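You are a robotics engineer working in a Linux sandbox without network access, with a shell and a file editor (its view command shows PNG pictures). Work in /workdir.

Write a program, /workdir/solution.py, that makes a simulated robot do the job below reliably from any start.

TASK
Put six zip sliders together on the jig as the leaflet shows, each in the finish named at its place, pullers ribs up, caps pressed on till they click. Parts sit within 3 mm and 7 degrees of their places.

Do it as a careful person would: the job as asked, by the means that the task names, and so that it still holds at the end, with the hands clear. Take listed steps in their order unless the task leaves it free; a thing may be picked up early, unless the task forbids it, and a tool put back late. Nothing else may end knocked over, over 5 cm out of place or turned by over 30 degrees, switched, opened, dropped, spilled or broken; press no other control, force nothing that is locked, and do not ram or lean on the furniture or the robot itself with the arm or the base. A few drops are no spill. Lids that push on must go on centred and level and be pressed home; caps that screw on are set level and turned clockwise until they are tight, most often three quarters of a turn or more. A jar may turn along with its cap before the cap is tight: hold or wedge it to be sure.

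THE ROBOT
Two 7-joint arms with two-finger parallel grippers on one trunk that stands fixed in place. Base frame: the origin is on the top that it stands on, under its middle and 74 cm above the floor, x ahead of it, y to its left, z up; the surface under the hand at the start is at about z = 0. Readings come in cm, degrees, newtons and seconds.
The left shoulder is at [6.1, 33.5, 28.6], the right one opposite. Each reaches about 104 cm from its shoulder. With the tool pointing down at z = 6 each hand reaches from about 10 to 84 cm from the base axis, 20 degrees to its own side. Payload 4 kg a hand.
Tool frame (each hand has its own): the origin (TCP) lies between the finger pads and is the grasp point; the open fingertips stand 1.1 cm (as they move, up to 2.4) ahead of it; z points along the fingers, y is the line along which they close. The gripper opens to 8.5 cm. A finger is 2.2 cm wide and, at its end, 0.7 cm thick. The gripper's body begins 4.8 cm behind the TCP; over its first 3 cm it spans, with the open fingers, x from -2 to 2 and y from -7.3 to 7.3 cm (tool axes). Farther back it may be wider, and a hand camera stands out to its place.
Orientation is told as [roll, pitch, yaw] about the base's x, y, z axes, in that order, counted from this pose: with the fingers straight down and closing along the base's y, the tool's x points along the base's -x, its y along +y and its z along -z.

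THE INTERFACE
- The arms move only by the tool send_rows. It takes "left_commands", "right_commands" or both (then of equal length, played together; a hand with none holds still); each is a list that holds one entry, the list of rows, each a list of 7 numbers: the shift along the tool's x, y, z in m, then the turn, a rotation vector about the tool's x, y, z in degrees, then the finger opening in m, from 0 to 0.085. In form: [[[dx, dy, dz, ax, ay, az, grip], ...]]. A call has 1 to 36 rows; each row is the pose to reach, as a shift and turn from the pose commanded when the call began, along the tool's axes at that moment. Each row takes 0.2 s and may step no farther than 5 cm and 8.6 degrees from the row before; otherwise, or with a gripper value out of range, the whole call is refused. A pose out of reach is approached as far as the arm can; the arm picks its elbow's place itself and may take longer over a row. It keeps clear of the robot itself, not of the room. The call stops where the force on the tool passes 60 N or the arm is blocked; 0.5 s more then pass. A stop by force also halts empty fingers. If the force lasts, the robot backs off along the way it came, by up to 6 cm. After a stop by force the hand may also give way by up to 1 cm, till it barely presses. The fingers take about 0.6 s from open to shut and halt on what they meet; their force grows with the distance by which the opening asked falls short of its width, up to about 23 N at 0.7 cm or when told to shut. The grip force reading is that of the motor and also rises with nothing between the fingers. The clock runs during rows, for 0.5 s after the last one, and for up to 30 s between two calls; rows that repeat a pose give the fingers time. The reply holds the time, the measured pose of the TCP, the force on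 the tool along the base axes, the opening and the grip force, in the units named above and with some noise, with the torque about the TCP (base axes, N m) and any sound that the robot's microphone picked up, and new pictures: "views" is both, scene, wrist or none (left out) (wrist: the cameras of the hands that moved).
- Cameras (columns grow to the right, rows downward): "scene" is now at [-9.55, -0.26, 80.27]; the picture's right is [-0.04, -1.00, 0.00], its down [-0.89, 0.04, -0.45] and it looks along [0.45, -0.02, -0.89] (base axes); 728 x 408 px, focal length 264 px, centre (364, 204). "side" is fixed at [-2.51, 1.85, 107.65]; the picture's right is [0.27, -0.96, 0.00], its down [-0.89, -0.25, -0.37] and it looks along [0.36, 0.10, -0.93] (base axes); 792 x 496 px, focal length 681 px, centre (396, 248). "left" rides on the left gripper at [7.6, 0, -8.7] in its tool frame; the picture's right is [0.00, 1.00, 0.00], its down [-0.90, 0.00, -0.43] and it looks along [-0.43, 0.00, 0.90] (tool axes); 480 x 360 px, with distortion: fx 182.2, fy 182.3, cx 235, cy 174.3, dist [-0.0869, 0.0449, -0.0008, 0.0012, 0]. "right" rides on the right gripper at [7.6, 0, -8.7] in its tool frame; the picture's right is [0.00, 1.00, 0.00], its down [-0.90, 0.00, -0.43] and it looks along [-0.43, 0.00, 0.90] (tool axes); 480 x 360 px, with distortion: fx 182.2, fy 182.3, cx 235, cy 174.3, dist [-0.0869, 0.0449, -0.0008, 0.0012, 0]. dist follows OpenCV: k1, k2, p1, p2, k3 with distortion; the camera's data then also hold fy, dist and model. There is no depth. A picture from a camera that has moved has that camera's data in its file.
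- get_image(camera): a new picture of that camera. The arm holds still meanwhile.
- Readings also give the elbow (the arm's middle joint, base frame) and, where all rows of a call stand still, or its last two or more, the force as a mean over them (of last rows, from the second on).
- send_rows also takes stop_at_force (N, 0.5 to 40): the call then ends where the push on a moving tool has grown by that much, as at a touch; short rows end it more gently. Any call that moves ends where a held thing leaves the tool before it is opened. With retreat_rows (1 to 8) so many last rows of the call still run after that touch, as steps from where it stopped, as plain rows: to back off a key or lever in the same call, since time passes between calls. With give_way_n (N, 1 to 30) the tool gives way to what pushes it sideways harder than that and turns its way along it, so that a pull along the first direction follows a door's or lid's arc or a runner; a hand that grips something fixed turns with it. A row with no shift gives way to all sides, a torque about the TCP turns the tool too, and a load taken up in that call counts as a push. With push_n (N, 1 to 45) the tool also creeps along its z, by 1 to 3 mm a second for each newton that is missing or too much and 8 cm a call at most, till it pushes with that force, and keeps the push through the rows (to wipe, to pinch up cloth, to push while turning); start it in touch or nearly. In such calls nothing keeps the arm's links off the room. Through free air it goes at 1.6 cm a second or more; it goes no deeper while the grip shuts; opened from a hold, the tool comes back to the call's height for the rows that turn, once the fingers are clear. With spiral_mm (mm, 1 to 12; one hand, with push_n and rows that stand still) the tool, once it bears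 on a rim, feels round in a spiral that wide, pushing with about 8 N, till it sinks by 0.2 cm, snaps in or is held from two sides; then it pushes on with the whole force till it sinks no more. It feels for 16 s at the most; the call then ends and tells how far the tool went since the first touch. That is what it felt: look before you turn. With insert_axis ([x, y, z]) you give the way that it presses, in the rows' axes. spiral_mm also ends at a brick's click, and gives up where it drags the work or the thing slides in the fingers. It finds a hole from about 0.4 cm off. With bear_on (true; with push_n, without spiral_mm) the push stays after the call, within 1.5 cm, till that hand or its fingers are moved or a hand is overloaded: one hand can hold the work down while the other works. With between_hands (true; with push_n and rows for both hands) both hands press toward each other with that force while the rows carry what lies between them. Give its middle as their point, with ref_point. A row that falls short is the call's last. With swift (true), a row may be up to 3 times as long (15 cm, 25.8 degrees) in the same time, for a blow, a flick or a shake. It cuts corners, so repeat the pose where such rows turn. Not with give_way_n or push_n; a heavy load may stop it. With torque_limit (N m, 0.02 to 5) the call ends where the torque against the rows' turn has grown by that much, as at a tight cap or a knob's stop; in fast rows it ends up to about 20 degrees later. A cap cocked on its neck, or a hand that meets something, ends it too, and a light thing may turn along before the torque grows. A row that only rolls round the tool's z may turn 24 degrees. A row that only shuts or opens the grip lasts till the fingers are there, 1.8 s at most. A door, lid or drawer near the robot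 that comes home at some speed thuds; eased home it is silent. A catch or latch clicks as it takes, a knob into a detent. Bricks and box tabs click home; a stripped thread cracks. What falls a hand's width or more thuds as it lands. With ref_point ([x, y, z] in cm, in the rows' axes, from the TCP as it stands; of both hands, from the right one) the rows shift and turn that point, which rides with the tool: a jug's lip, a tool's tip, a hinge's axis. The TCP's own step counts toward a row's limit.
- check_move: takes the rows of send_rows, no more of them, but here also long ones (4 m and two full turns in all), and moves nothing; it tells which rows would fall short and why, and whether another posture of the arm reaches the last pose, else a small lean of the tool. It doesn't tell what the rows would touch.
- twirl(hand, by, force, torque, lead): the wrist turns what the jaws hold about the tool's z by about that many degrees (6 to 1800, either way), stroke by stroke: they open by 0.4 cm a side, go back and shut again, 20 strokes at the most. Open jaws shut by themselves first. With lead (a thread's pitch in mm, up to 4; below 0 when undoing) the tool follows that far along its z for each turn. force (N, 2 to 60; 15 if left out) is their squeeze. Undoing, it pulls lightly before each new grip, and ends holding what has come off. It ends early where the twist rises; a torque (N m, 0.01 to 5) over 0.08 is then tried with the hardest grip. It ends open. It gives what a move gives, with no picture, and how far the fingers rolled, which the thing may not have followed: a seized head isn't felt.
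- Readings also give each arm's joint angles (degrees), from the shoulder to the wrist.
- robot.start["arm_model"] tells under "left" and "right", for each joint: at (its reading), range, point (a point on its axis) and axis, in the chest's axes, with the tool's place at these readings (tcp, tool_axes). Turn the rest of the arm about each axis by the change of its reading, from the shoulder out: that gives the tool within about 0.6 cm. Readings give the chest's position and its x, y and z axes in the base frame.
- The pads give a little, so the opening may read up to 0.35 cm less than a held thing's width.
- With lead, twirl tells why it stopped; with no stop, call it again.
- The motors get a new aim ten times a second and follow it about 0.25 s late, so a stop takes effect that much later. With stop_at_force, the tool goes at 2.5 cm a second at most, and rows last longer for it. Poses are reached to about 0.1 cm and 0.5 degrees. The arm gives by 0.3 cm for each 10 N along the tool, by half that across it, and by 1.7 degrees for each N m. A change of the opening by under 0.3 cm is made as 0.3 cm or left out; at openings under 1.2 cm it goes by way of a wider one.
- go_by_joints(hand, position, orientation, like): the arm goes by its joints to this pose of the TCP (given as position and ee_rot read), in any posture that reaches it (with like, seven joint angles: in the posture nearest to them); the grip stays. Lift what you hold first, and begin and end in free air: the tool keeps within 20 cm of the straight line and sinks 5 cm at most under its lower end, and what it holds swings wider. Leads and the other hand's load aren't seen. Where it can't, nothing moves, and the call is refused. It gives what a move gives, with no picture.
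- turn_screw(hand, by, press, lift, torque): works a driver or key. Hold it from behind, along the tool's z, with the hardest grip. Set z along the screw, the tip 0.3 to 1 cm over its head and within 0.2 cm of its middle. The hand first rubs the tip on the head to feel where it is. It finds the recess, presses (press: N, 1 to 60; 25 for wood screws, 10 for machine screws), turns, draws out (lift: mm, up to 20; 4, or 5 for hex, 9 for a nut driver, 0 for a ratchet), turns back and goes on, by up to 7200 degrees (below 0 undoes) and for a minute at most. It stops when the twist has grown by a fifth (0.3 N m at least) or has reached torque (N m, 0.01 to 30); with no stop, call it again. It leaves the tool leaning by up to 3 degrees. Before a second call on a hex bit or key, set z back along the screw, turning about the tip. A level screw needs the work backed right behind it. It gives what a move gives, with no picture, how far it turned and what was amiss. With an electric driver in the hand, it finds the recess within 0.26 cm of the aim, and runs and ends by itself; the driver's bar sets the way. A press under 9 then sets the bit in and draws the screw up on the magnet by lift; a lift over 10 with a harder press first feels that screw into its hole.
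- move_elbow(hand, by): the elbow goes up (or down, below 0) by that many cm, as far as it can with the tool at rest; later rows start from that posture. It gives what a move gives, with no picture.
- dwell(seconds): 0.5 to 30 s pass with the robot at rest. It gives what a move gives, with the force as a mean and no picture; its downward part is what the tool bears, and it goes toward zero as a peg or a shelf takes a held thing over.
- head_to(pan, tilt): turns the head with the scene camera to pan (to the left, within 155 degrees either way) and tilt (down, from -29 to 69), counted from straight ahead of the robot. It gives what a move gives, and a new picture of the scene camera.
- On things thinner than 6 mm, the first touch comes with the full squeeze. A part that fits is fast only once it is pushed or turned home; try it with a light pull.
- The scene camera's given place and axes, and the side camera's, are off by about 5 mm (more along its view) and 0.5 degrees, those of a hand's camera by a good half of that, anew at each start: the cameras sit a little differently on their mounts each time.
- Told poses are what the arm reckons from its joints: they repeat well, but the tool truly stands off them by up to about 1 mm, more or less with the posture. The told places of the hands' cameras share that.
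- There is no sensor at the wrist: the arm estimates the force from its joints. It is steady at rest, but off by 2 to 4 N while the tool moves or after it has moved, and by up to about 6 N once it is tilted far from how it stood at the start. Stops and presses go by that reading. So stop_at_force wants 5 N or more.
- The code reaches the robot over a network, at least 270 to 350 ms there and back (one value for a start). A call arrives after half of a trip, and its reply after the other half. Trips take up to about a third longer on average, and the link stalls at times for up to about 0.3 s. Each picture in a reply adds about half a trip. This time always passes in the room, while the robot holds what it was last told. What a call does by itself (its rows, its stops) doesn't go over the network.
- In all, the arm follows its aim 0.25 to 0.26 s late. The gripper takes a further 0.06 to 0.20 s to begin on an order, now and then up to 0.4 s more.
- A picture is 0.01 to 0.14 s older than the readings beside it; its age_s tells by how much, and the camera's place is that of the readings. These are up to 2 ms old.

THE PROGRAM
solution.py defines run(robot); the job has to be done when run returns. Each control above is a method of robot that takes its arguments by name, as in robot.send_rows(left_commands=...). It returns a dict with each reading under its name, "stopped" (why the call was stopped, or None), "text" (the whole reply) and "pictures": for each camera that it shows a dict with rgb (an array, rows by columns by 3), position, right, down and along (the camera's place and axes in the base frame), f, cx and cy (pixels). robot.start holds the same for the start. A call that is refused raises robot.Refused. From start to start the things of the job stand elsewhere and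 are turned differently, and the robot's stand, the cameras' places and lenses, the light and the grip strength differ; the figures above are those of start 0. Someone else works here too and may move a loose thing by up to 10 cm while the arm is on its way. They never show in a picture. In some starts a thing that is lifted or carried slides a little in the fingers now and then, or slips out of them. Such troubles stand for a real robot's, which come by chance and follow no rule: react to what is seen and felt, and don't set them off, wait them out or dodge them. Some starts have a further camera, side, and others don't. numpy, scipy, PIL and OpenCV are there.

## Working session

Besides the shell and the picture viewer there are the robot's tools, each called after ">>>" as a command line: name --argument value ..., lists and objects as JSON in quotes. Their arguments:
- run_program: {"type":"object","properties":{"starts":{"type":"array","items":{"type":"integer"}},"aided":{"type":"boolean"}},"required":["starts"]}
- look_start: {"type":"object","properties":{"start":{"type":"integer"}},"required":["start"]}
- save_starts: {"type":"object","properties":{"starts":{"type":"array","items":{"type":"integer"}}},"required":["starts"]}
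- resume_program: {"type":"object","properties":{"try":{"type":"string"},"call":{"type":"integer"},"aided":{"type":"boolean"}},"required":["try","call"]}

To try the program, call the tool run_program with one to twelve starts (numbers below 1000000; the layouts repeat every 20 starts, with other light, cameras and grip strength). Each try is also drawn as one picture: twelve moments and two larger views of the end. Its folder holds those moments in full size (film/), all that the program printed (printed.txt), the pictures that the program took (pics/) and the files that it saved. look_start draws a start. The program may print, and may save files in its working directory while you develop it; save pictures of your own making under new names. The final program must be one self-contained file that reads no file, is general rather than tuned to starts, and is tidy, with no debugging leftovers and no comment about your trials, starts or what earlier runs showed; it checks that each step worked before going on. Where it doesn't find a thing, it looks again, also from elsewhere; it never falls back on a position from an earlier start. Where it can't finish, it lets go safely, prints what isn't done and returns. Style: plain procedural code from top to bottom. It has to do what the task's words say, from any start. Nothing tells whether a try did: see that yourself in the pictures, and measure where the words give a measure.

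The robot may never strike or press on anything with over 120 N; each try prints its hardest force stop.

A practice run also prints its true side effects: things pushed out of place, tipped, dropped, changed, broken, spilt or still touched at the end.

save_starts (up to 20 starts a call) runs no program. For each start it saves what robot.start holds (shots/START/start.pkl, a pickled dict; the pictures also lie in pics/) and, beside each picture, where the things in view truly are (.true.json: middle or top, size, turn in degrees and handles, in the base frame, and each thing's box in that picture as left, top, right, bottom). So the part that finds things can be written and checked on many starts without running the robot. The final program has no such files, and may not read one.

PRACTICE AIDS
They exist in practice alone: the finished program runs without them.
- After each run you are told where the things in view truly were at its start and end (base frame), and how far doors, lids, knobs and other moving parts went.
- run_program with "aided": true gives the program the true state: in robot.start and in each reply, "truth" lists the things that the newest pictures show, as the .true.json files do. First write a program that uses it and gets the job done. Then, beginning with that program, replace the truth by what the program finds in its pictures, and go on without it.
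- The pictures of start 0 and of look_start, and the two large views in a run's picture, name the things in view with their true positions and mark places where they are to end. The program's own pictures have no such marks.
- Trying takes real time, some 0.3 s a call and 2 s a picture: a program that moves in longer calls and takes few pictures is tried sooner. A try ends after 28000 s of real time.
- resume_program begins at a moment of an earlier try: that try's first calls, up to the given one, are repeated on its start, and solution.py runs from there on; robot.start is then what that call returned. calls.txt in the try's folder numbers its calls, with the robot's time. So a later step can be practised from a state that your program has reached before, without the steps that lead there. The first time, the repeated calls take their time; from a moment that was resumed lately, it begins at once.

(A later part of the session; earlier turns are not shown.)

View /workdir/v/a.png

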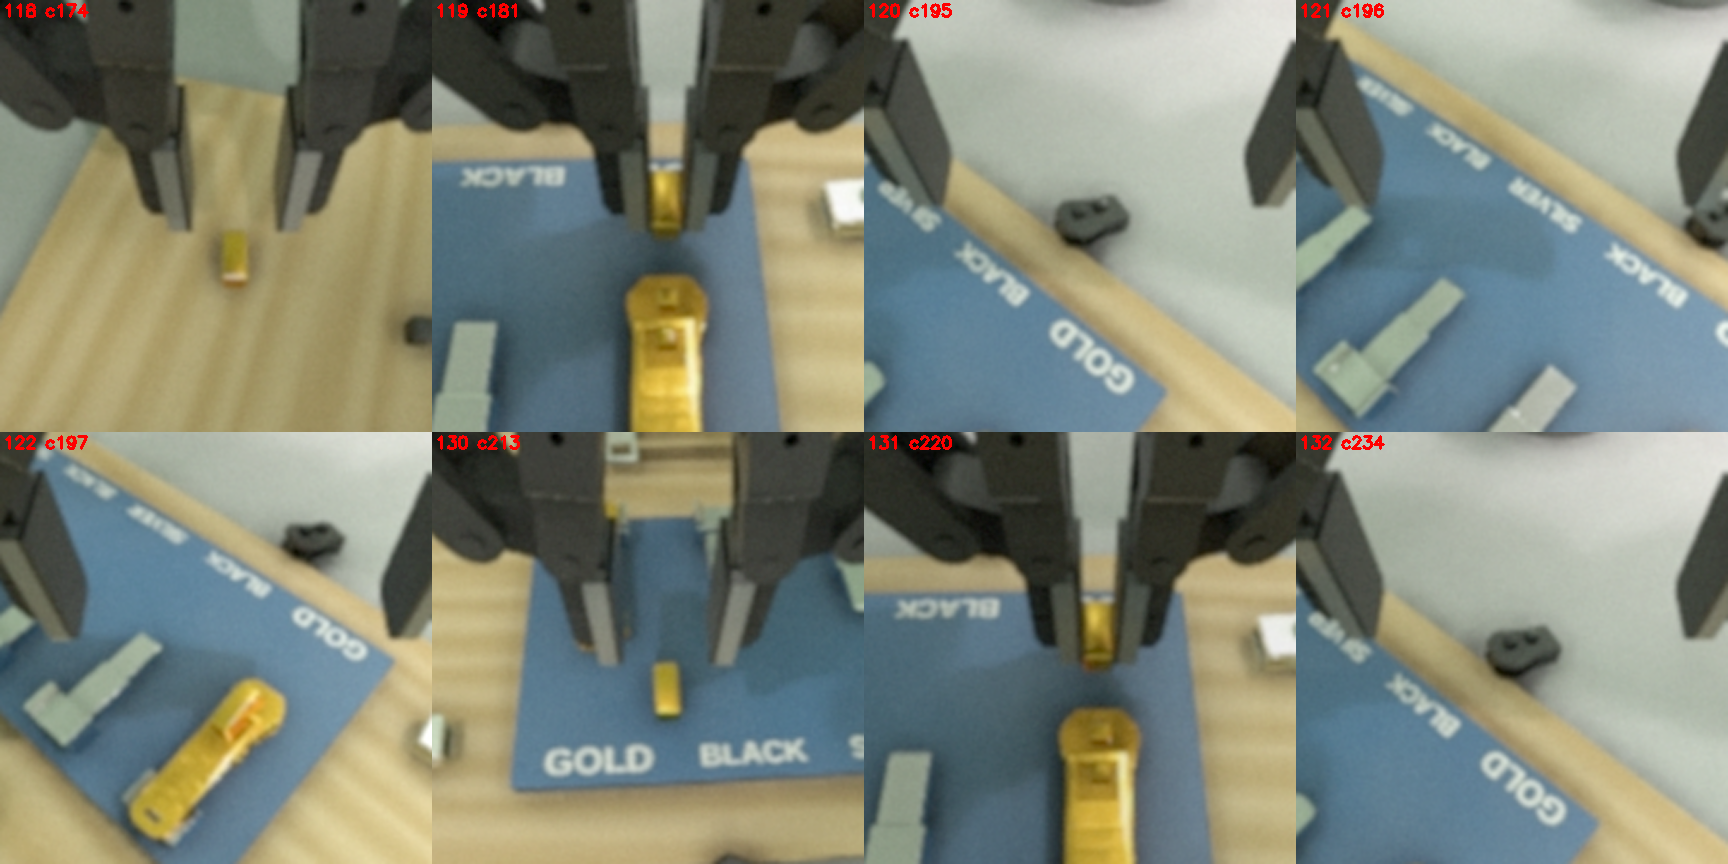

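```bash
cd /workdir; grep -v "holder\|check" runs/021_start45/printed.txt | grep -v "examine.*None" | cut -c1-175 | sed -n 7,175p
```

```text
  examine p14 [33.5, 46.2] gold body [34.46, 45.64, 0.76] y138 t0 flat s6.9 tr1.9 [0.6, 0.49, 0.58] [1.6, -0.7] T[g [-0.06, -0.04, 0.04] y137 t0]
  examine p17 [26.9, 45.8] black body [26.77, 47.05, 0.78] y91 t0 flat s4.6 tr2.0 [0.67, 0.51, 0.49] [0.0, -1.0] T[b [-0.07, -0.05, 0.02] y91 t0]
  examine p20 [20.5, 43.0] silver body [18.95, 43.16, 0.79] y17 t0 flat s7.7 tr2.1 [0.63, 0.86, 0.6] [0.0, 0.3] T[s [-0.05, -0.06, 0.01] y17 t0]
  examine p23 [42.3, 39.5] silver body [42.5, 38.4, 1.68] y94 t0 flat s6.7 tr1.9 [0.67, 0.6, 0.55] [0.1, 0.2] T[s [0.0, -0.1, 0.02] y94 t0]
  examine p26 [38.2, 31.3] black body [37.09, 31.16, 1.68] y-1 t0 flat s4.5 tr1.9 [0.57, 0.46, 0.54] [0.0, -1.0] T[b [-0.09, -0.06, 0.02] y-2 t0]
  examine p29 [19.2, 28.4] gold body [18.84, 29.16, 1.66] y-72 t0 flat s8.9 tr2.5 [0.69, 0.5, 0.62] [1.5, -0.4] T[g [0.06, 0.04, 0.04] y-72 t0]
  examine p32 [37.8, 21.3] silver puller [39.54, 21.7, 1.91] y2 t0 flat s10.7 tr2.1 [0.79, 0.7, 0.72] [0.1, 0.3] T[s [-0.04, -0.1, -0.01] y2 t0]
  examine p35 [41.4, 15.7] gold puller [39.52, 16.23, 1.89] y-3 t0 flat s9.1 tr1.7 [0.69, 0.6, 0.69] [1.4, -0.1] T[g [-0.02, -0.03, 0.01] y-3 t0]
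  examine p38 [41.4, 11.1] black puller [39.52, 11.23, 1.78] y1 t1 LEAN s3.4 tr1.0 [0.43, 0.51, 0.46] [0.1, -0.8] T[b [-0.02, -0.03, 0.12] y1 t0]
  examine p38 [38.4, 10.7] black puller [39.52, 11.23, 1.78] y1 t0 LEAN s3.4 tr1.0 [0.43, 0.52, 0.46] [0.1, -0.8] T[b [-0.02, -0.03, 0.12] y1 t0]
  examine p41 [41.6, 5.9] gold puller [39.54, 5.94, 1.9] y-1 t0 flat s8.9 tr1.7 [0.67, 0.63, 0.67] [1.5, -0.1] T[g [-0.04, -0.04, 0.0] y-1 t0]
  examine p44 [37.6, 0.7] silver puller [39.53, 0.94, 1.89] y3 t0 flat s12.0 tr2.3 [0.76, 0.66, 0.79] [0.1, 0.4] T[s [-0.03, -0.04, 0.01] y3 t0]
  examine p47 [41.5, -4.7] black puller [39.55, -4.54, 1.8] y-2 t1 LEAN s3.1 tr0.9 [0.43, 0.46, 0.47] [0.0, -0.9] T[b [-0.05, -0.06, 0.1] y-2 t0]
  examine p47 [38.3, -4.9] black puller [39.55, -4.54, 1.8] y-2 t1 LEAN s3.1 tr0.9 [0.43, 0.46, 0.47] [0.0, -0.9] T[b [-0.05, -0.06, 0.1] y-2 t0]
  examine p50 [22.1, -14.0] silver cap [21.96, -14.16, 1.29] y-8 t0 flat s2.7 tr1.6 [0.64, 0.41, 0.46] [0.1, 0.3] 
  examine p53 [32.9, -14.2] gold cap [32.56, -14.48, 1.31] y37 t0 flat s1.8 tr1.1 [0.53, 0.24, 0.5] [1.6, -0.3] T[g [0.04, -0.02, -0.01] y-142 t0]
  examine p56 [27.5, -16.0] black cap [26.88, -15.58, 1.3] y143 t0 flat s2.8 tr2.4 [0.64, 0.54, 0.57] [0.1, -1.0] T[b [0.02, 0.08, 0.0] y142 t0]
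  examine p56 [28.9, -20.2] silver cap [29.5, -20.35, 1.3] y-3 t0 flat s2.5 tr1.5 [0.54, 0.5, 0.37] [0.1, 0.1] T[s [-0.0, 0.05, -0.0] y-3 t0]
  examine p59 [35.7, -21.4] gold cap [35.37, -21.01, 1.31] y122 t0 flat s2.1 tr1.3 [0.47, 0.45, 0.49] [1.6, -0.5] 
  examine p62 [44.7, -24.1] black cap [42.52, -24.96, 0.53] y-180 t14 LEAN s0.9 tr0.8 [0.56, 0.31, 0.34] [0.1, -0.6] 
  examine p65 [15.7, -24.8] black cap [15.03, -24.94, 0.43] y109 t90 LEAN s1.9 tr1.3 [0.63, 0.29, 0.38] [0.0, -0.9] T[b [-0.13, 0.04, 0.07] y104 t90]
  examine p74 [41.4, 11.1] black puller [39.55, 11.22, 1.77] y1 t1 LEAN s3.6 tr1.1 [0.44, 0.47, 0.51] [0.0, -0.7] T[b [-0.05, -0.02, 0.13] y1 t0]
  examine p77 [41.5, -4.7] black puller [39.59, -4.55, 1.83] y-2 t2 LEAN s2.2 tr0.6 [0.39, 0.32, 0.46] [0.1, -0.9] T[b [-0.09, -0.05, 0.07] y-2 t0]
  examine p77 [38.3, -4.9] black puller [39.59, -4.55, 1.83] y-2 t2 LEAN s2.2 tr0.6 [0.39, 0.32, 0.46] [0.1, -0.9] T[b [-0.09, -0.05, 0.07] y-2 t0]
  examine p110 [31.0, 21.0] silver cap [31.09, 22.42, 3.76] y91 t47 LEAN s1.2 tr0.8 [0.52, 0.36, 0.3] [0.0, 0.1] 
  examine p116 [31.0, 4.2] silver cap [30.84, 5.55, 3.65] y91 t49 LEAN s1.3 tr0.8 [0.47, 0.47, 0.38] [0.1, 0.3] 
  examine p119 [31.1, -1.6] silver cap [30.87, 0.09, 3.68] y90 t50 LEAN s1.1 tr0.7 [0.47, 0.44, 0.43] [0.1, 0.3] 
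jig [27.83, 8.63, 1.9] ['g', 'b', 's', 'b', 's', 'g'] t 618.7 missing set() 18
PLAN t618 c148 0 gold body [18.84, 29.16, 1.66] y-72 t0 right w1.7 o3.3 cost 9.0 lean 0 stop [22.19, 22.62, 2.74] y0 t0
  shut c152 [19.33, 27.76, 3.39] F [2.3, -0.3, 0.1] w 1.76 
  set down c155 [23.66, 22.61, 4.49] F [-0.9, -0.4, 1.0] w 1.76 
  again p123 [22.2, 22.6] gold body [22.16, 22.61, 2.67] y0 t0 flat s9.1 tr2.5 [0.78, 0.63, 0.73] [1.6, -0.4] T[g [0.04, -0.01, 0.03] y0 t0]
PLAN t661 c160 0 gold body [22.16, 22.61, 2.67] y0 t0 right w1.7 o3.3 cost 0.7 lean 0 FIT
  shut c164 [23.65, 22.62, 4.47] F [0.2, -2.0, -0.2] w 1.72 
  lined up c165 [23.68, 22.53, 4.46] F [0.7, -1.4, 2.8] w 1.72 
  slid short -0.03 c166 [27.48, 22.51, 4.45] F [-4.2, -2.4, 3.2] w 1.72 
  seat p127 body [0.0, -0.01, -0.0] [-0.0, -0.0, 0.5] s7.5 [0.68, 0.51, 0.62] T[g [0.04, -0.01, 0.0] y0 t0]
PLAN t691 c172 0 gold puller [39.52, 16.23, 1.89] y-3 t0 left w1.7 o3.3 cost 8.7 lean 15 FIT
  seat p130 body [-0.02, -0.05, -0.0] [0.0, -0.0, 0.4] s7.4 [0.7, 0.65, 0.51] T[g [-0.11, 0.02, 0.0] y0 t0]
  shut c181 [39.4, 16.18, 4.37] F [1.4, -2.0, -2.2] w 1.68 
  in hand p132 [0.03, 0.02, -0.0] [-0.0, -1.3, 0.2] s4.2 [0.64] T[g [0.03, -0.03, -0.05] y1 t0]
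  laid c186 [28.61, 22.49, 5.65] F [0.1, 0.1, -1.4] w 1.68 
  seat p135 puller [-0.1, 0.07, -0.14] [-0.8, 1.4, -0.3] s11.9 [0.71, 0.63, 0.66] T[g [0.06, 0.02, 0.2] y0 t0]
  seat p135 body [-0.04, -0.07, -0.0] [0.0, -0.0, 1.4] s5.1 [0.78, 0.47, 0.52] T[g [0.08, -0.04, 0.0] y0 t0]
PLAN t744 c191 0 gold cap [32.56, -14.48, 1.31] y37 t0 right w0.9 o2.5 cost 0.3 lean 0 FIT
  seat p138 body [-0.0, -0.07, -0.0] [-0.0, -0.0, 0.9] s5.6 [0.8, 0.66, 0.64] T[g [0.01, 0.02, 0.0] y0 t0]
  seat p138 puller [0.08, 0.01, -0.1] [-0.7, 0.9, -0.4] s11.3 [0.71, 0.69, 0.67] T[g [0.01, 0.06, 0.16] y0 t0]
  shut c199 [32.57, -14.44, 3.56] F [-1.1, -1.0, 0.9] w 0.92 
  in hand p140 [0.09, -0.0, 0.0] [-0.1, -4.0, -0.0] s0.9 [0.77] T[g [0.09, 0.03, 0.06] y-179 t1]
  over [-0.01 -0.02  0.69] c205 [25.71, 22.46, 6.36] F [-1.7, -1.8, 0.7] w 0.92 
  set 0.07 c206 [25.7, 22.51, 5.74] F [-0.9, -1.6, 3.0] w 0.92 
  press 0.30: 0.12 c211 [25.76, 22.52, 6.33] F [-0.7, -3.5, 7.8] w 0.0 
  press 0.70: 0.09 c212 [25.78, 22.55, 6.3] F [-1.6, -5.0, 13.9] w 0.0 
  press 0.95: -0.04 c213 [25.8, 22.51, 6.17] F [-2.5, -6.6, 16.6] w 0.0 SNAP
PLAN t799 c214 1 black body [37.09, 31.16, 1.68] y-1 t0 left w1.7 o3.3 cost 10.8 lean 0 stop [22.22, 11.42, 2.74] y0 t0
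  shut c219 [38.65, 31.14, 3.48] F [1.6, -1.0, -2.2] w 1.76 
  set down c224 [23.71, 11.48, 4.53] F [0.3, -1.2, -3.7] w 1.76 
  again p144 [22.2, 11.5] black body [21.97, 11.43, 2.68] y1 t0 flat s3.6 tr1.4 [0.45, 0.36, 0.52] [0.0, -0.8] T[b [0.13, -0.03, 0.02] y1 t0]
PLAN t841 c229 1 black body [21.97, 11.43, 2.68] y1 t0 right w1.7 o3.3 cost 7.9 lean 0 stop [22.2, 17.02, 2.74] y0 t0
  shut c234 [23.45, 11.49, 4.46] F [-0.6, -2.4, 1.4] w 1.76 
  set down c237 [23.71, 17.09, 4.7] F [-1.3, -2.6, 5.0] w 1.72 
  again p148 [22.2, 17.1] black body [22.29, 17.09, 2.67] y1 t0 flat s5.5 tr2.0 [0.51, 0.49, 0.57] [0.1, -1.0] T[b [0.01, 0.01, 0.03] y0 t0]
PLAN t876 c242 1 black body [22.29, 17.09, 2.67] y1 t0 right w1.7 o3.3 cost 0.7 lean 0 FIT
  shut c246 [23.79, 17.08, 4.39] F [-0.8, -1.2, 0.3] w 1.72 
  lined up c247 [23.81, 17.0, 4.43] F [-0.7, -1.1, 2.2] w 1.72 
  slid short -0.03 c248 [27.54, 16.98, 4.37] F [-5.2, -3.2, 4.2] w 1.72 
  seat p152 body [-0.01, 0.01, -0.0] [0.0, 0.0, 0.0] s4.5 [0.53, 0.39, 0.49] T[b [-0.0, -0.07, 0.0] y0 t0]
PLAN t905 c254 2 silver body [42.5, 38.4, 1.68] y94 t0 left w1.7 o3.3 cost 7.0 lean 0 stop [22.22, 11.42, 2.74] y0 t0
  shut c259 [42.34, 39.88, 3.46] F [0.5, 0.2, -2.2] w 1.76 
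  !! call 262 left [39.68, 4.71, 5.54] aim [23.7, -4.0, 5.7] None ['left hand out of reach, approached as far as the arm can: row 1 (row 1: joint 1 at its end (1 is at the sho
  !! call 263 left [34.77, 6.82, 5.34] aim [29.6, 8.9, 4.9] stopped in row 13 (left hand): the force on the tool changed by as muc []
  set down c263 [34.77, 6.82, 5.34] F [2.1, -0.5, -2.4] w 1.76 
  !! call 267 left [25.77, 10.5, 7.69] aim [23.6, 4.8, 7.6] None ['left hand out of reach, approached as far as the arm can: row 3 (row 3: joint 1 at its end (1 is at the shou
  again p156 [33.4, 6.3] silver body [33.66, 6.64, 2.23] y24 t17 LEAN s5.9 tr1.6 [0.72, 0.73, 0.76] [0.1, 0.3] T[s [0.04, -0.04, 0.07] y21 t18]
PLAN t945 c269 2 silver body [18.95, 43.16, 0.79] y17 t0 left w3.4 o5.0 cost 23.9 lean 30 stop [22.22, 11.42, 2.74] y-60 t0
  shut c274 [18.7, 44.08, 2.66] F [4.3, -2.7, -0.1] w 3.4 
  set down c278 [22.98, 11.89, 4.54] F [0.0, -1.6, -2.4] w 3.4 
  !! call 282 left [16.65, 10.67, 8.28] aim [12.5, 9.5, 8.5] None ['left hand out of reach, approached as far as the arm can: row 5 (row 5: joint 1 at its end (1 is at the sho
  !! call 284 left [16.7, 10.66, 8.26] aim [18.6, 2.2, 8.5] None ['left hand out of reach, approached as far as the arm can: row 2 (row 2: joint 1 at its end (1 is at the shou
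  !! call 286 left [17.08, 10.58, 8.24] aim [21.2, 10.6, 8.5] None ['left hand out of reach, approached as far as the arm can: row 2 (row 2: joint 1 at its end (1 is at the sh
  again p160 [22.1, 11.4] silver body [22.02, 11.45, 2.7] y-60 t0 flat s6.2 tr1.7 [0.61, 0.62, 0.63] [0.1, -0.0] T[s [0.08, -0.05, 0.0] y-60 t0]
PLAN t989 c287 2 silver body [22.02, 11.45, 2.7] y-60 t0 left w1.7 o2.8 cost 7.1 lean 0 stop [22.22, 11.42, 2.74] y0 t0
  !! call 288 left [17.87, 10.37, 8.32] aim [22.8, 10.2, 8.0] None ['left hand out of reach, approached as far as the arm can: row 3 (row 3: joint 1 at its end (1 is at the sh
  !! call 290 left [18.51, 10.29, 8.14] aim [22.8, 10.2, 5.4] None ['left hand out of reach, approached as far as the arm can: row 2 (row 2: joint 1 at its end (1 is at the sh
  !! call 293 left [17.71, 10.29, 10.28] aim [12.3, 9.6, 8.5] None ['left hand out of reach, approached as far as the arm can: row 2 (row 2: joint 1 at its end (1 is at the sh
  !! call 295 left [17.74, 10.27, 10.3] aim [18.5, 2.2, 8.5] None ['left hand out of reach, approached as far as the arm can: row 2 (row 2: joint 1 at its end (1 is at the sho
  !! call 297 left [17.95, 10.29, 10.24] aim [21.1, 10.7, 8.5] None ['left hand out of reach, approached as far as the arm can: row 2 (row 2: joint 1 at its end (1 is at the s
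  again p164 [22.0, 11.4] silver body [22.03, 11.46, 2.7] y-60 t0 flat s5.3 tr1.5 [0.61, 0.62, 0.6] [0.1, 0.1] T[s [0.07, -0.06, 0.0] y-60 t0]
PLAN t1008 c298 2 silver body [22.03, 11.46, 2.7] y-60 t0 left w1.7 o2.8 cost 7.1 lean 0 stop [22.22, 11.42, 2.74] y0 t0
  !! call 299 left [18.51, 10.16, 10.13] aim [22.8, 10.2, 8.0] None ['left hand out of reach, approached as far as the arm can: row 3 (row 3: joint 1 at its end (1 is at the s
  !! call 301 left [18.79, 10.08, 9.92] aim [22.8, 10.2, 5.4] None ['left hand out of reach, approached as far as the arm can: row 1 (row 1: joint 1 at its end (1 is at the sh
  !! call 304 left [17.73, 10.1, 11.67] aim [12.4, 9.6, 8.5] None ['left hand out of reach, approached as far as the arm can: row 3 (row 3: joint 1 at its end (1 is at the sho
  !! call 306 left [17.73, 10.1, 11.66] aim [18.5, 2.3, 8.5] None ['left hand out of reach, approached as far as the arm can: row 2 (row 2: joint 1 at its end (1 is at the sho
  !! call 308 left [17.95, 10.14, 11.58] aim [21.1, 10.7, 8.5] None ['left hand out of reach, approached as far as the arm can: row 2 (row 2: joint 1 at its end (1 is at the s
  again p168 [22.0, 11.5] silver body [22.04, 11.46, 2.7] y-60 t0 flat s6.4 tr1.8 [0.7, 0.69, 0.69] [0.1, 0.2] T[s [0.06, -0.06, 0.0] y-60 t0]
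PLAN t1027 c309 2 silver body [22.04, 11.46, 2.7] y-60 t0 left w1.7 o2.8 cost 7.1 lean 0 stop [22.22, 11.42, 2.74] y0 t0
  !! call 310 left [18.57, 9.96, 11.32] aim [22.8, 10.2, 8.0] None ['left hand out of reach, approached as far as the arm can: row 3 (row 3: joint 1 at its end (1 is at the sh
  !! call 312 left [18.85, 9.89, 11.23] aim [22.8, 10.2, 5.4] None ['left hand out of reach, approached as far as the arm can: row 1 (row 1: joint 1 at its end (1 is at the sh
  !! call 315 left [17.65, 10.0, 12.7] aim [12.4, 9.6, 8.5] None ['left hand out of reach, approached as far as the arm can: row 3 (row 3: joint 1 at its end (1 is at the shou
  !! call 317 left [17.66, 10.0, 12.69] aim [18.5, 2.3, 8.5] None ['left hand out of reach, approached as far as the arm can: row 2 (row 2: joint 1 at its end (1 is at the sho
  !! call 319 left [17.98, 9.91, 12.52] aim [21.1, 10.7, 8.5] None ['left hand out of reach, approached as far as the arm can: row 2 (row 2: joint 1 at its end (1 is at the sh
  again p172 [22.0, 11.5] silver body [22.05, 11.47, 2.7] y-60 t0 flat s6.4 tr1.8 [0.8, 0.79, 0.73] [0.1, 0.2] T[s [0.05, -0.07, -0.0] y-60 t0]
PLAN t1046 c320 2 silver body [22.05, 11.47, 2.7] y-60 t0 left w1.7 o2.8 cost 7.1 lean 0 stop [22.22, 11.42, 2.74] y0 t0
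  !! call 321 left [18.31, 9.99, 12.41] aim [22.8, 10.2, 8.0] None ['left hand out of reach, approached as far as the arm can: row 2 (row 2: joint 1 at its end (1 is at the sh
  !! call 323 left [18.5, 9.88, 12.19] aim [22.8, 10.2, 5.4] None ['left hand out of reach, approached as far as the arm can: row 1 (row 1: joint 1 at its end (1 is at the sho
  !! call 326 left [17.28, 9.96, 13.44] aim [12.4, 9.6, 8.5] None ['left hand out of reach, approached as far as the arm can: row 3 (row 3: joint 1 at its end (1 is at the sho
  !! call 328 left [17.25, 9.98, 13.42] aim [18.5, 2.3, 8.5] None ['left hand out of reach, approached as far as the arm can: row 2 (row 2: joint 1 at its end (1 is at the sho
  !! call 330 left [17.42, 9.97, 13.31] aim [21.1, 10.7, 8.5] None ['left hand out of reach, approached as far as the arm can: row 2 (row 2: joint 1 at its end (1 is at the sh
  again p176 [22.0, 11.5] silver body [22.05, 11.49, 2.7] y-59 t0 flat s7.0 tr2.0 [0.84, 0.84, 0.81] [0.1, 0.2] T[s [0.05, -0.09, -0.0] y-60 t0]
PLAN t1065 c331 2 silver body [22.05, 11.49, 2.7] y-59 t0 left w1.7 o2.8 cost 7.1 lean 0 stop [22.22, 11.42, 2.74] y0 t0
lost silver body [22.1, 11.5, 2.7]
  !! call 335 left [20.32, 9.34, 14.67] aim [12.4, 9.6, 8.5] None ['left hand out of reach, approached as far as the arm can: row 6 (row 6: joint 1 at its end (1 is at the sho
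  !! call 337 left [20.31, 9.28, 14.66] aim [18.5, 2.3, 8.5] None ['left hand out of reach, approached as far as the arm can: row 2 (row 2: joint 1 at its end (1 is at the sho
  !! call 339 left [20.5, 9.34, 14.41] aim [21.1, 10.7, 8.5] None ['left hand out of reach, approached as far as the arm can: row 2 (row 2: joint 1 at its end (1 is at the sho
  examine p182 [22.1, 11.5] silver body [22.14, 11.45, 2.7] y-60 t0 flat s7.0 tr1.9 [0.7, 0.7, 0.68] [0.1, 0.4] T[s [-0.04, -0.05, -0.0] y-60 t0]
  seat p182 body [0.16, 0.12, -0.0] [0.0, -0.0, -0.2] s-1.3 [0.11, 0.08, 0.07] 
  examine p182 [24.9, 11.5] silver body [22.14, 11.45, 2.7] y-60 t0 flat s7.0 tr1.9 [0.7, 0.7, 0.68] [0.1, 0.4] T[s [-0.04, -0.05, -0.0] y-60 t0]
  examine p182 [24.0, 13.5] silver body [22.14, 11.45, 2.7] y-60 t0 flat s7.0 tr1.9 [0.7, 0.7, 0.68] [0.1, 0.4] T[s [-0.04, -0.05, -0.0] y-60 t0]
  examine p182 [22.1, 14.3] silver body [22.14, 11.45, 2.7] y-60 t0 flat s7.0 tr1.9 [0.7, 0.7, 0.68] [0.1, 0.4] T[s [-0.04, -0.05, 0.0] y-60 t0]
  examine p182 [20.1, 13.5] silver body [22.14, 11.45, 2.7] y-60 t0 flat s7.0 tr1.9 [0.7, 0.7, 0.68] [0.1, 0.4] T[s [-0.04, -0.05, -0.0] y-60 t0]
  examine p182 [19.3, 11.5] silver body [19.43, 11.05, 3.07] y-95 t96 LEAN s2.3 tr0.6 [0.45, 0.44, 0.43] [-0.1, -0.4] T[s [2.67, 0.35, -0.37] y-60 t0]
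  examine p182 [20.1, 9.5] silver body [22.14, 11.45, 2.7] y-60 t0 flat s7.0 tr1.9 [0.7, 0.7, 0.68] [0.1, 0.4] T[s [-0.04, -0.05, 0.0] y-60 t0]
  examine p182 [22.1, 8.7] silver body [22.14, 11.45, 2.7] y-60 t0 flat s7.0 tr1.9 [0.7, 0.7, 0.68] [0.1, 0.4] T[s [-0.04, -0.05, -0.0] y-60 t0]
  examine p182 [24.0, 9.5] silver body [22.14, 11.45, 2.7] y-60 t0 flat s7.0 tr1.9 [0.7, 0.7, 0.68] [0.1, 0.4] T[s [-0.04, -0.05, -0.0] y-60 t0]
  examine p182 [22.8, 10.4] silver body [22.14, 11.45, 2.7] y-60 t0 flat s7.0 tr1.9 [0.7, 0.7, 0.68] [0.1, 0.4] T[s [-0.04, -0.05, -0.0] y-60 t0]
  examine p182 [21.6, 12.6] silver body [22.14, 11.45, 2.7] y-60 t0 flat s7.0 tr1.9 [0.7, 0.7, 0.68] [0.1, 0.4] T[s [-0.04, -0.05, -0.0] y-60 t0]
  examine p199 [22.2, 10.6] silver body [22.18, 11.34, 2.68] y-60 t0 flat s7.4 tr2.0 [0.59, 0.78, 0.67] [0.1, 0.4] T[s [-0.08, 0.06, 0.02] y-60 t0]
  !! call 367 left [15.55, -22.72, 7.6] aim [15.9, -23.6, 7.6] None ['left hand out of reach, approached as far as the arm can: row 3 (row 3: the arm would meet the other arm;
  examine p208 [22.2, 10.6] silver body [22.17, 11.34, 2.68] y-60 t0 flat s7.6 tr2.1 [0.6, 0.79, 0.7] [0.1, 0.4] T[s [-0.07, 0.06, 0.02] y-60 t0]
  examine p226 [31.3, -1.6] silver cap [30.87, 0.05, 3.61] y91 t49 LEAN s1.4 tr0.9 [0.45, 0.51, 0.33] [0.1, 0.1] 
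  !! call 403 left [23.17, 11.74, 8.58] aim [27.7, 6.2, 8.5] None ['left hand out of reach, approached as far as the arm can: row 2 (row 2: joint 1 at its end (1 is at the sho
  !! call 417 left [15.6, 36.83, 8.79] aim [13.3, 37.1, 8.7] None ["left hand out of reach, approached as far as the arm can: row 3 (row 3: the arm would meet the robot's body
PLAN t1414 c418 2 silver body [19.43, 11.05, 3.07] y-95 t96 right w3.4 o5.0 cost 24.4 lean 20 stop [22.22, 11.42, 3.65] y0 t46
  again p242 [19.4, 11.1] silver body [21.76, 11.27, 2.71] y-60 t151 LEAN s2.3 tr0.7 [0.52, 0.44, 0.39] [0.1, 0.3] T[s [0.34, 0.13, -0.01] y-60 t0]
PLAN t1445 c425 2 silver body [21.76, 11.27, 2.71] y-60 t151 right w3.4 o5.0 cost 37.8 lean 0 stop [22.22, 11.42, 3.21] y0 t121
  shut c429 [21.93, 11.41, 4.96] F [1.9, -1.3, -0.6] w 3.4 
  set down c432 [22.14, 12.63, 5.2] F [-1.2, -1.8, 1.6] w 3.4 
  again p246 [22.2, 11.3] silver body [22.09, 11.4, 2.67] y-0 t0 flat s9.0 tr2.5 [0.78, 0.62, 0.65] [0.1, 0.4] T[s [0.01, 0.1, 0.03] y0 t0]
PLAN t1481 c437 2 silver body [22.09, 11.4, 2.67] y-0 t0 right w1.7 o3.3 cost 0.6 lean 0 FIT
  shut c441 [23.57, 11.4, 4.46] F [-0.8, -1.6, 0.6] w 1.76 
  lined up c442 [23.61, 11.32, 4.49] F [-0.1, -1.6, 1.6] w 1.76 
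  slid short -0.07 c443 [27.52, 11.34, 4.47] F [-3.5, -1.8, 4.8] w 1.76 
  seat p250 body [0.02, 0.07, -0.0] [-0.0, -0.0, 0.0] s8.4 [0.74, 0.69, 0.65] T[s [0.01, -0.06, 0.0] y0 t0]
PLAN t1511 c449 3 black body [26.77, 47.05, 0.78] y91 t0 left w1.7 o3.3 cost 8.0 lean 0 stop [22.23, 5.82, 2.74] y0 t0
  shut c454 [26.73, 48.61, 2.56] F [0.6, -0.3, -2.2] w 1.72 
  !! call 457 left [38.07, 4.82, 6.89] aim [27.1, -10.9, 5.7] None ['left hand out of reach, approached as far as the arm can: row 7 (row 7: joint 1 at its end (1 is at the sh
  !! call 458 left [37.34, 5.01, 6.82] aim [27.6, 5.6, 5.2] None ['left hand out of reach, approached as far as the arm can: row 3 (row 3: joint 1 at its end (1 is at the shou
  set down c458 [37.34, 5.01, 6.82] F [-0.1, -1.7, -3.4] w 1.72 
  !! call 462 left [28.62, 8.61, 7.69] aim [26.3, 2.6, 7.6] None ['left hand out of reach, approached as far as the arm can: row 3 (row 3: joint 1 at its end (1 is at the shou
  !! call 464 left [30.89, 7.23, 7.72] aim [34.9, 4.6, 7.6] None ['left hand out of reach, approached as far as the arm can: row 2 (row 2: joint 1 at its end (1 is at the shou
  again p254 [36.1, 4.1] None
lost black body [36.1, 4.1, 5.0]
  !! call 467 left [27.01, 6.06, 16.1] aim [24.8, 0.2, 16.0] None ['left hand out of reach, approached as far as the arm can: row 4 (row 4: joint 1 at its end (1 is at the sho
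  !! call 469 left [37.48, 3.62, 15.97] aim [38.4, 3.3, 16.0] None ['left hand out of reach, approached as far as the arm can: row 4 (row 4: joint 1 at its end (1 is at the sh
  !! call 472 left [29.17, 8.19, 7.6] aim [27.7, 4.3, 7.6] None ['left hand out of reach, approached as far as the arm can: row 3 (row 3: joint 1 at its end (1 is at the shoul
  examine p263 [36.1, 4.1] black body [35.85, 4.05, 1.75] y36 t161 LEAN s3.2 tr1.4 [0.55, 0.4, 0.5] [0.1, -1.2] T[b [-0.15, -0.15, 0.65] y39 t25]
PLAN t1592 c478 3 black body [35.85, 4.05, 1.75] y36 t161 right w3.4 o5.0 cost 44.8 lean 12 stop [22.23, 5.82, 2.9] y0 t140
  shut c482 [35.92, 3.28, 4.09] F [0.1, -2.2, -0.5] w 3.56 
  set down c486 [22.24, 6.82, 5.24] F [-1.1, 0.1, -1.0] w 3.56 
  again p267 [22.2, 5.8] black body [22.31, 5.79, 2.68] y3 t0 flat s5.9 tr2.5 [0.65, 0.52, 0.69] [0.1, -1.0] T[b [0.09, 0.01, 0.02] y2 t0]
PLAN t1635 c491 3 black body [22.31, 5.79, 2.68] y3 t0 right w1.7 o3.3 cost 0.5 lean 0 FIT
  shut c495 [23.87, 5.87, 4.42] F [-2.0, -2.0, 0.6] w 1.72 
  lined up c496 [23.84, 5.73, 4.41] F [0.4, 0.5, 1.8] w 1.72 
  slid short -0.02 c497 [27.55, 5.69, 4.38] F [-3.3, -1.4, 2.4] w 1.72 
  seat p271 body [0.02, -0.02, -0.0] [-0.0, -0.0, -0.0] s5.2 [0.61, 0.44, 0.55] T[b [0.01, 0.01, 0.0] y0 t0]
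PLAN t1665 c503 4 silver body [33.66, 6.64, 2.23] y24 t17 None
  again p274 [33.7, 6.6] silver body [33.66, 6.58, 2.17] y23 t18 LEAN s6.8 tr1.9 [0.69, 0.75, 0.79] [0.1, 0.2] T[s [0.04, 0.02, 0.13] y21 t18]
PLAN t1673 c506 4 silver body [33.66, 6.58, 2.17] y23 t18 None
  again p277 [33.7, 6.6] silver body [33.65, 6.57, 2.21] y23 t18 LEAN s6.7 tr1.9 [0.66, 0.66, 0.79] [0.1, 0.2] T[s [0.05, 0.03, 0.09] y21 t18]
```

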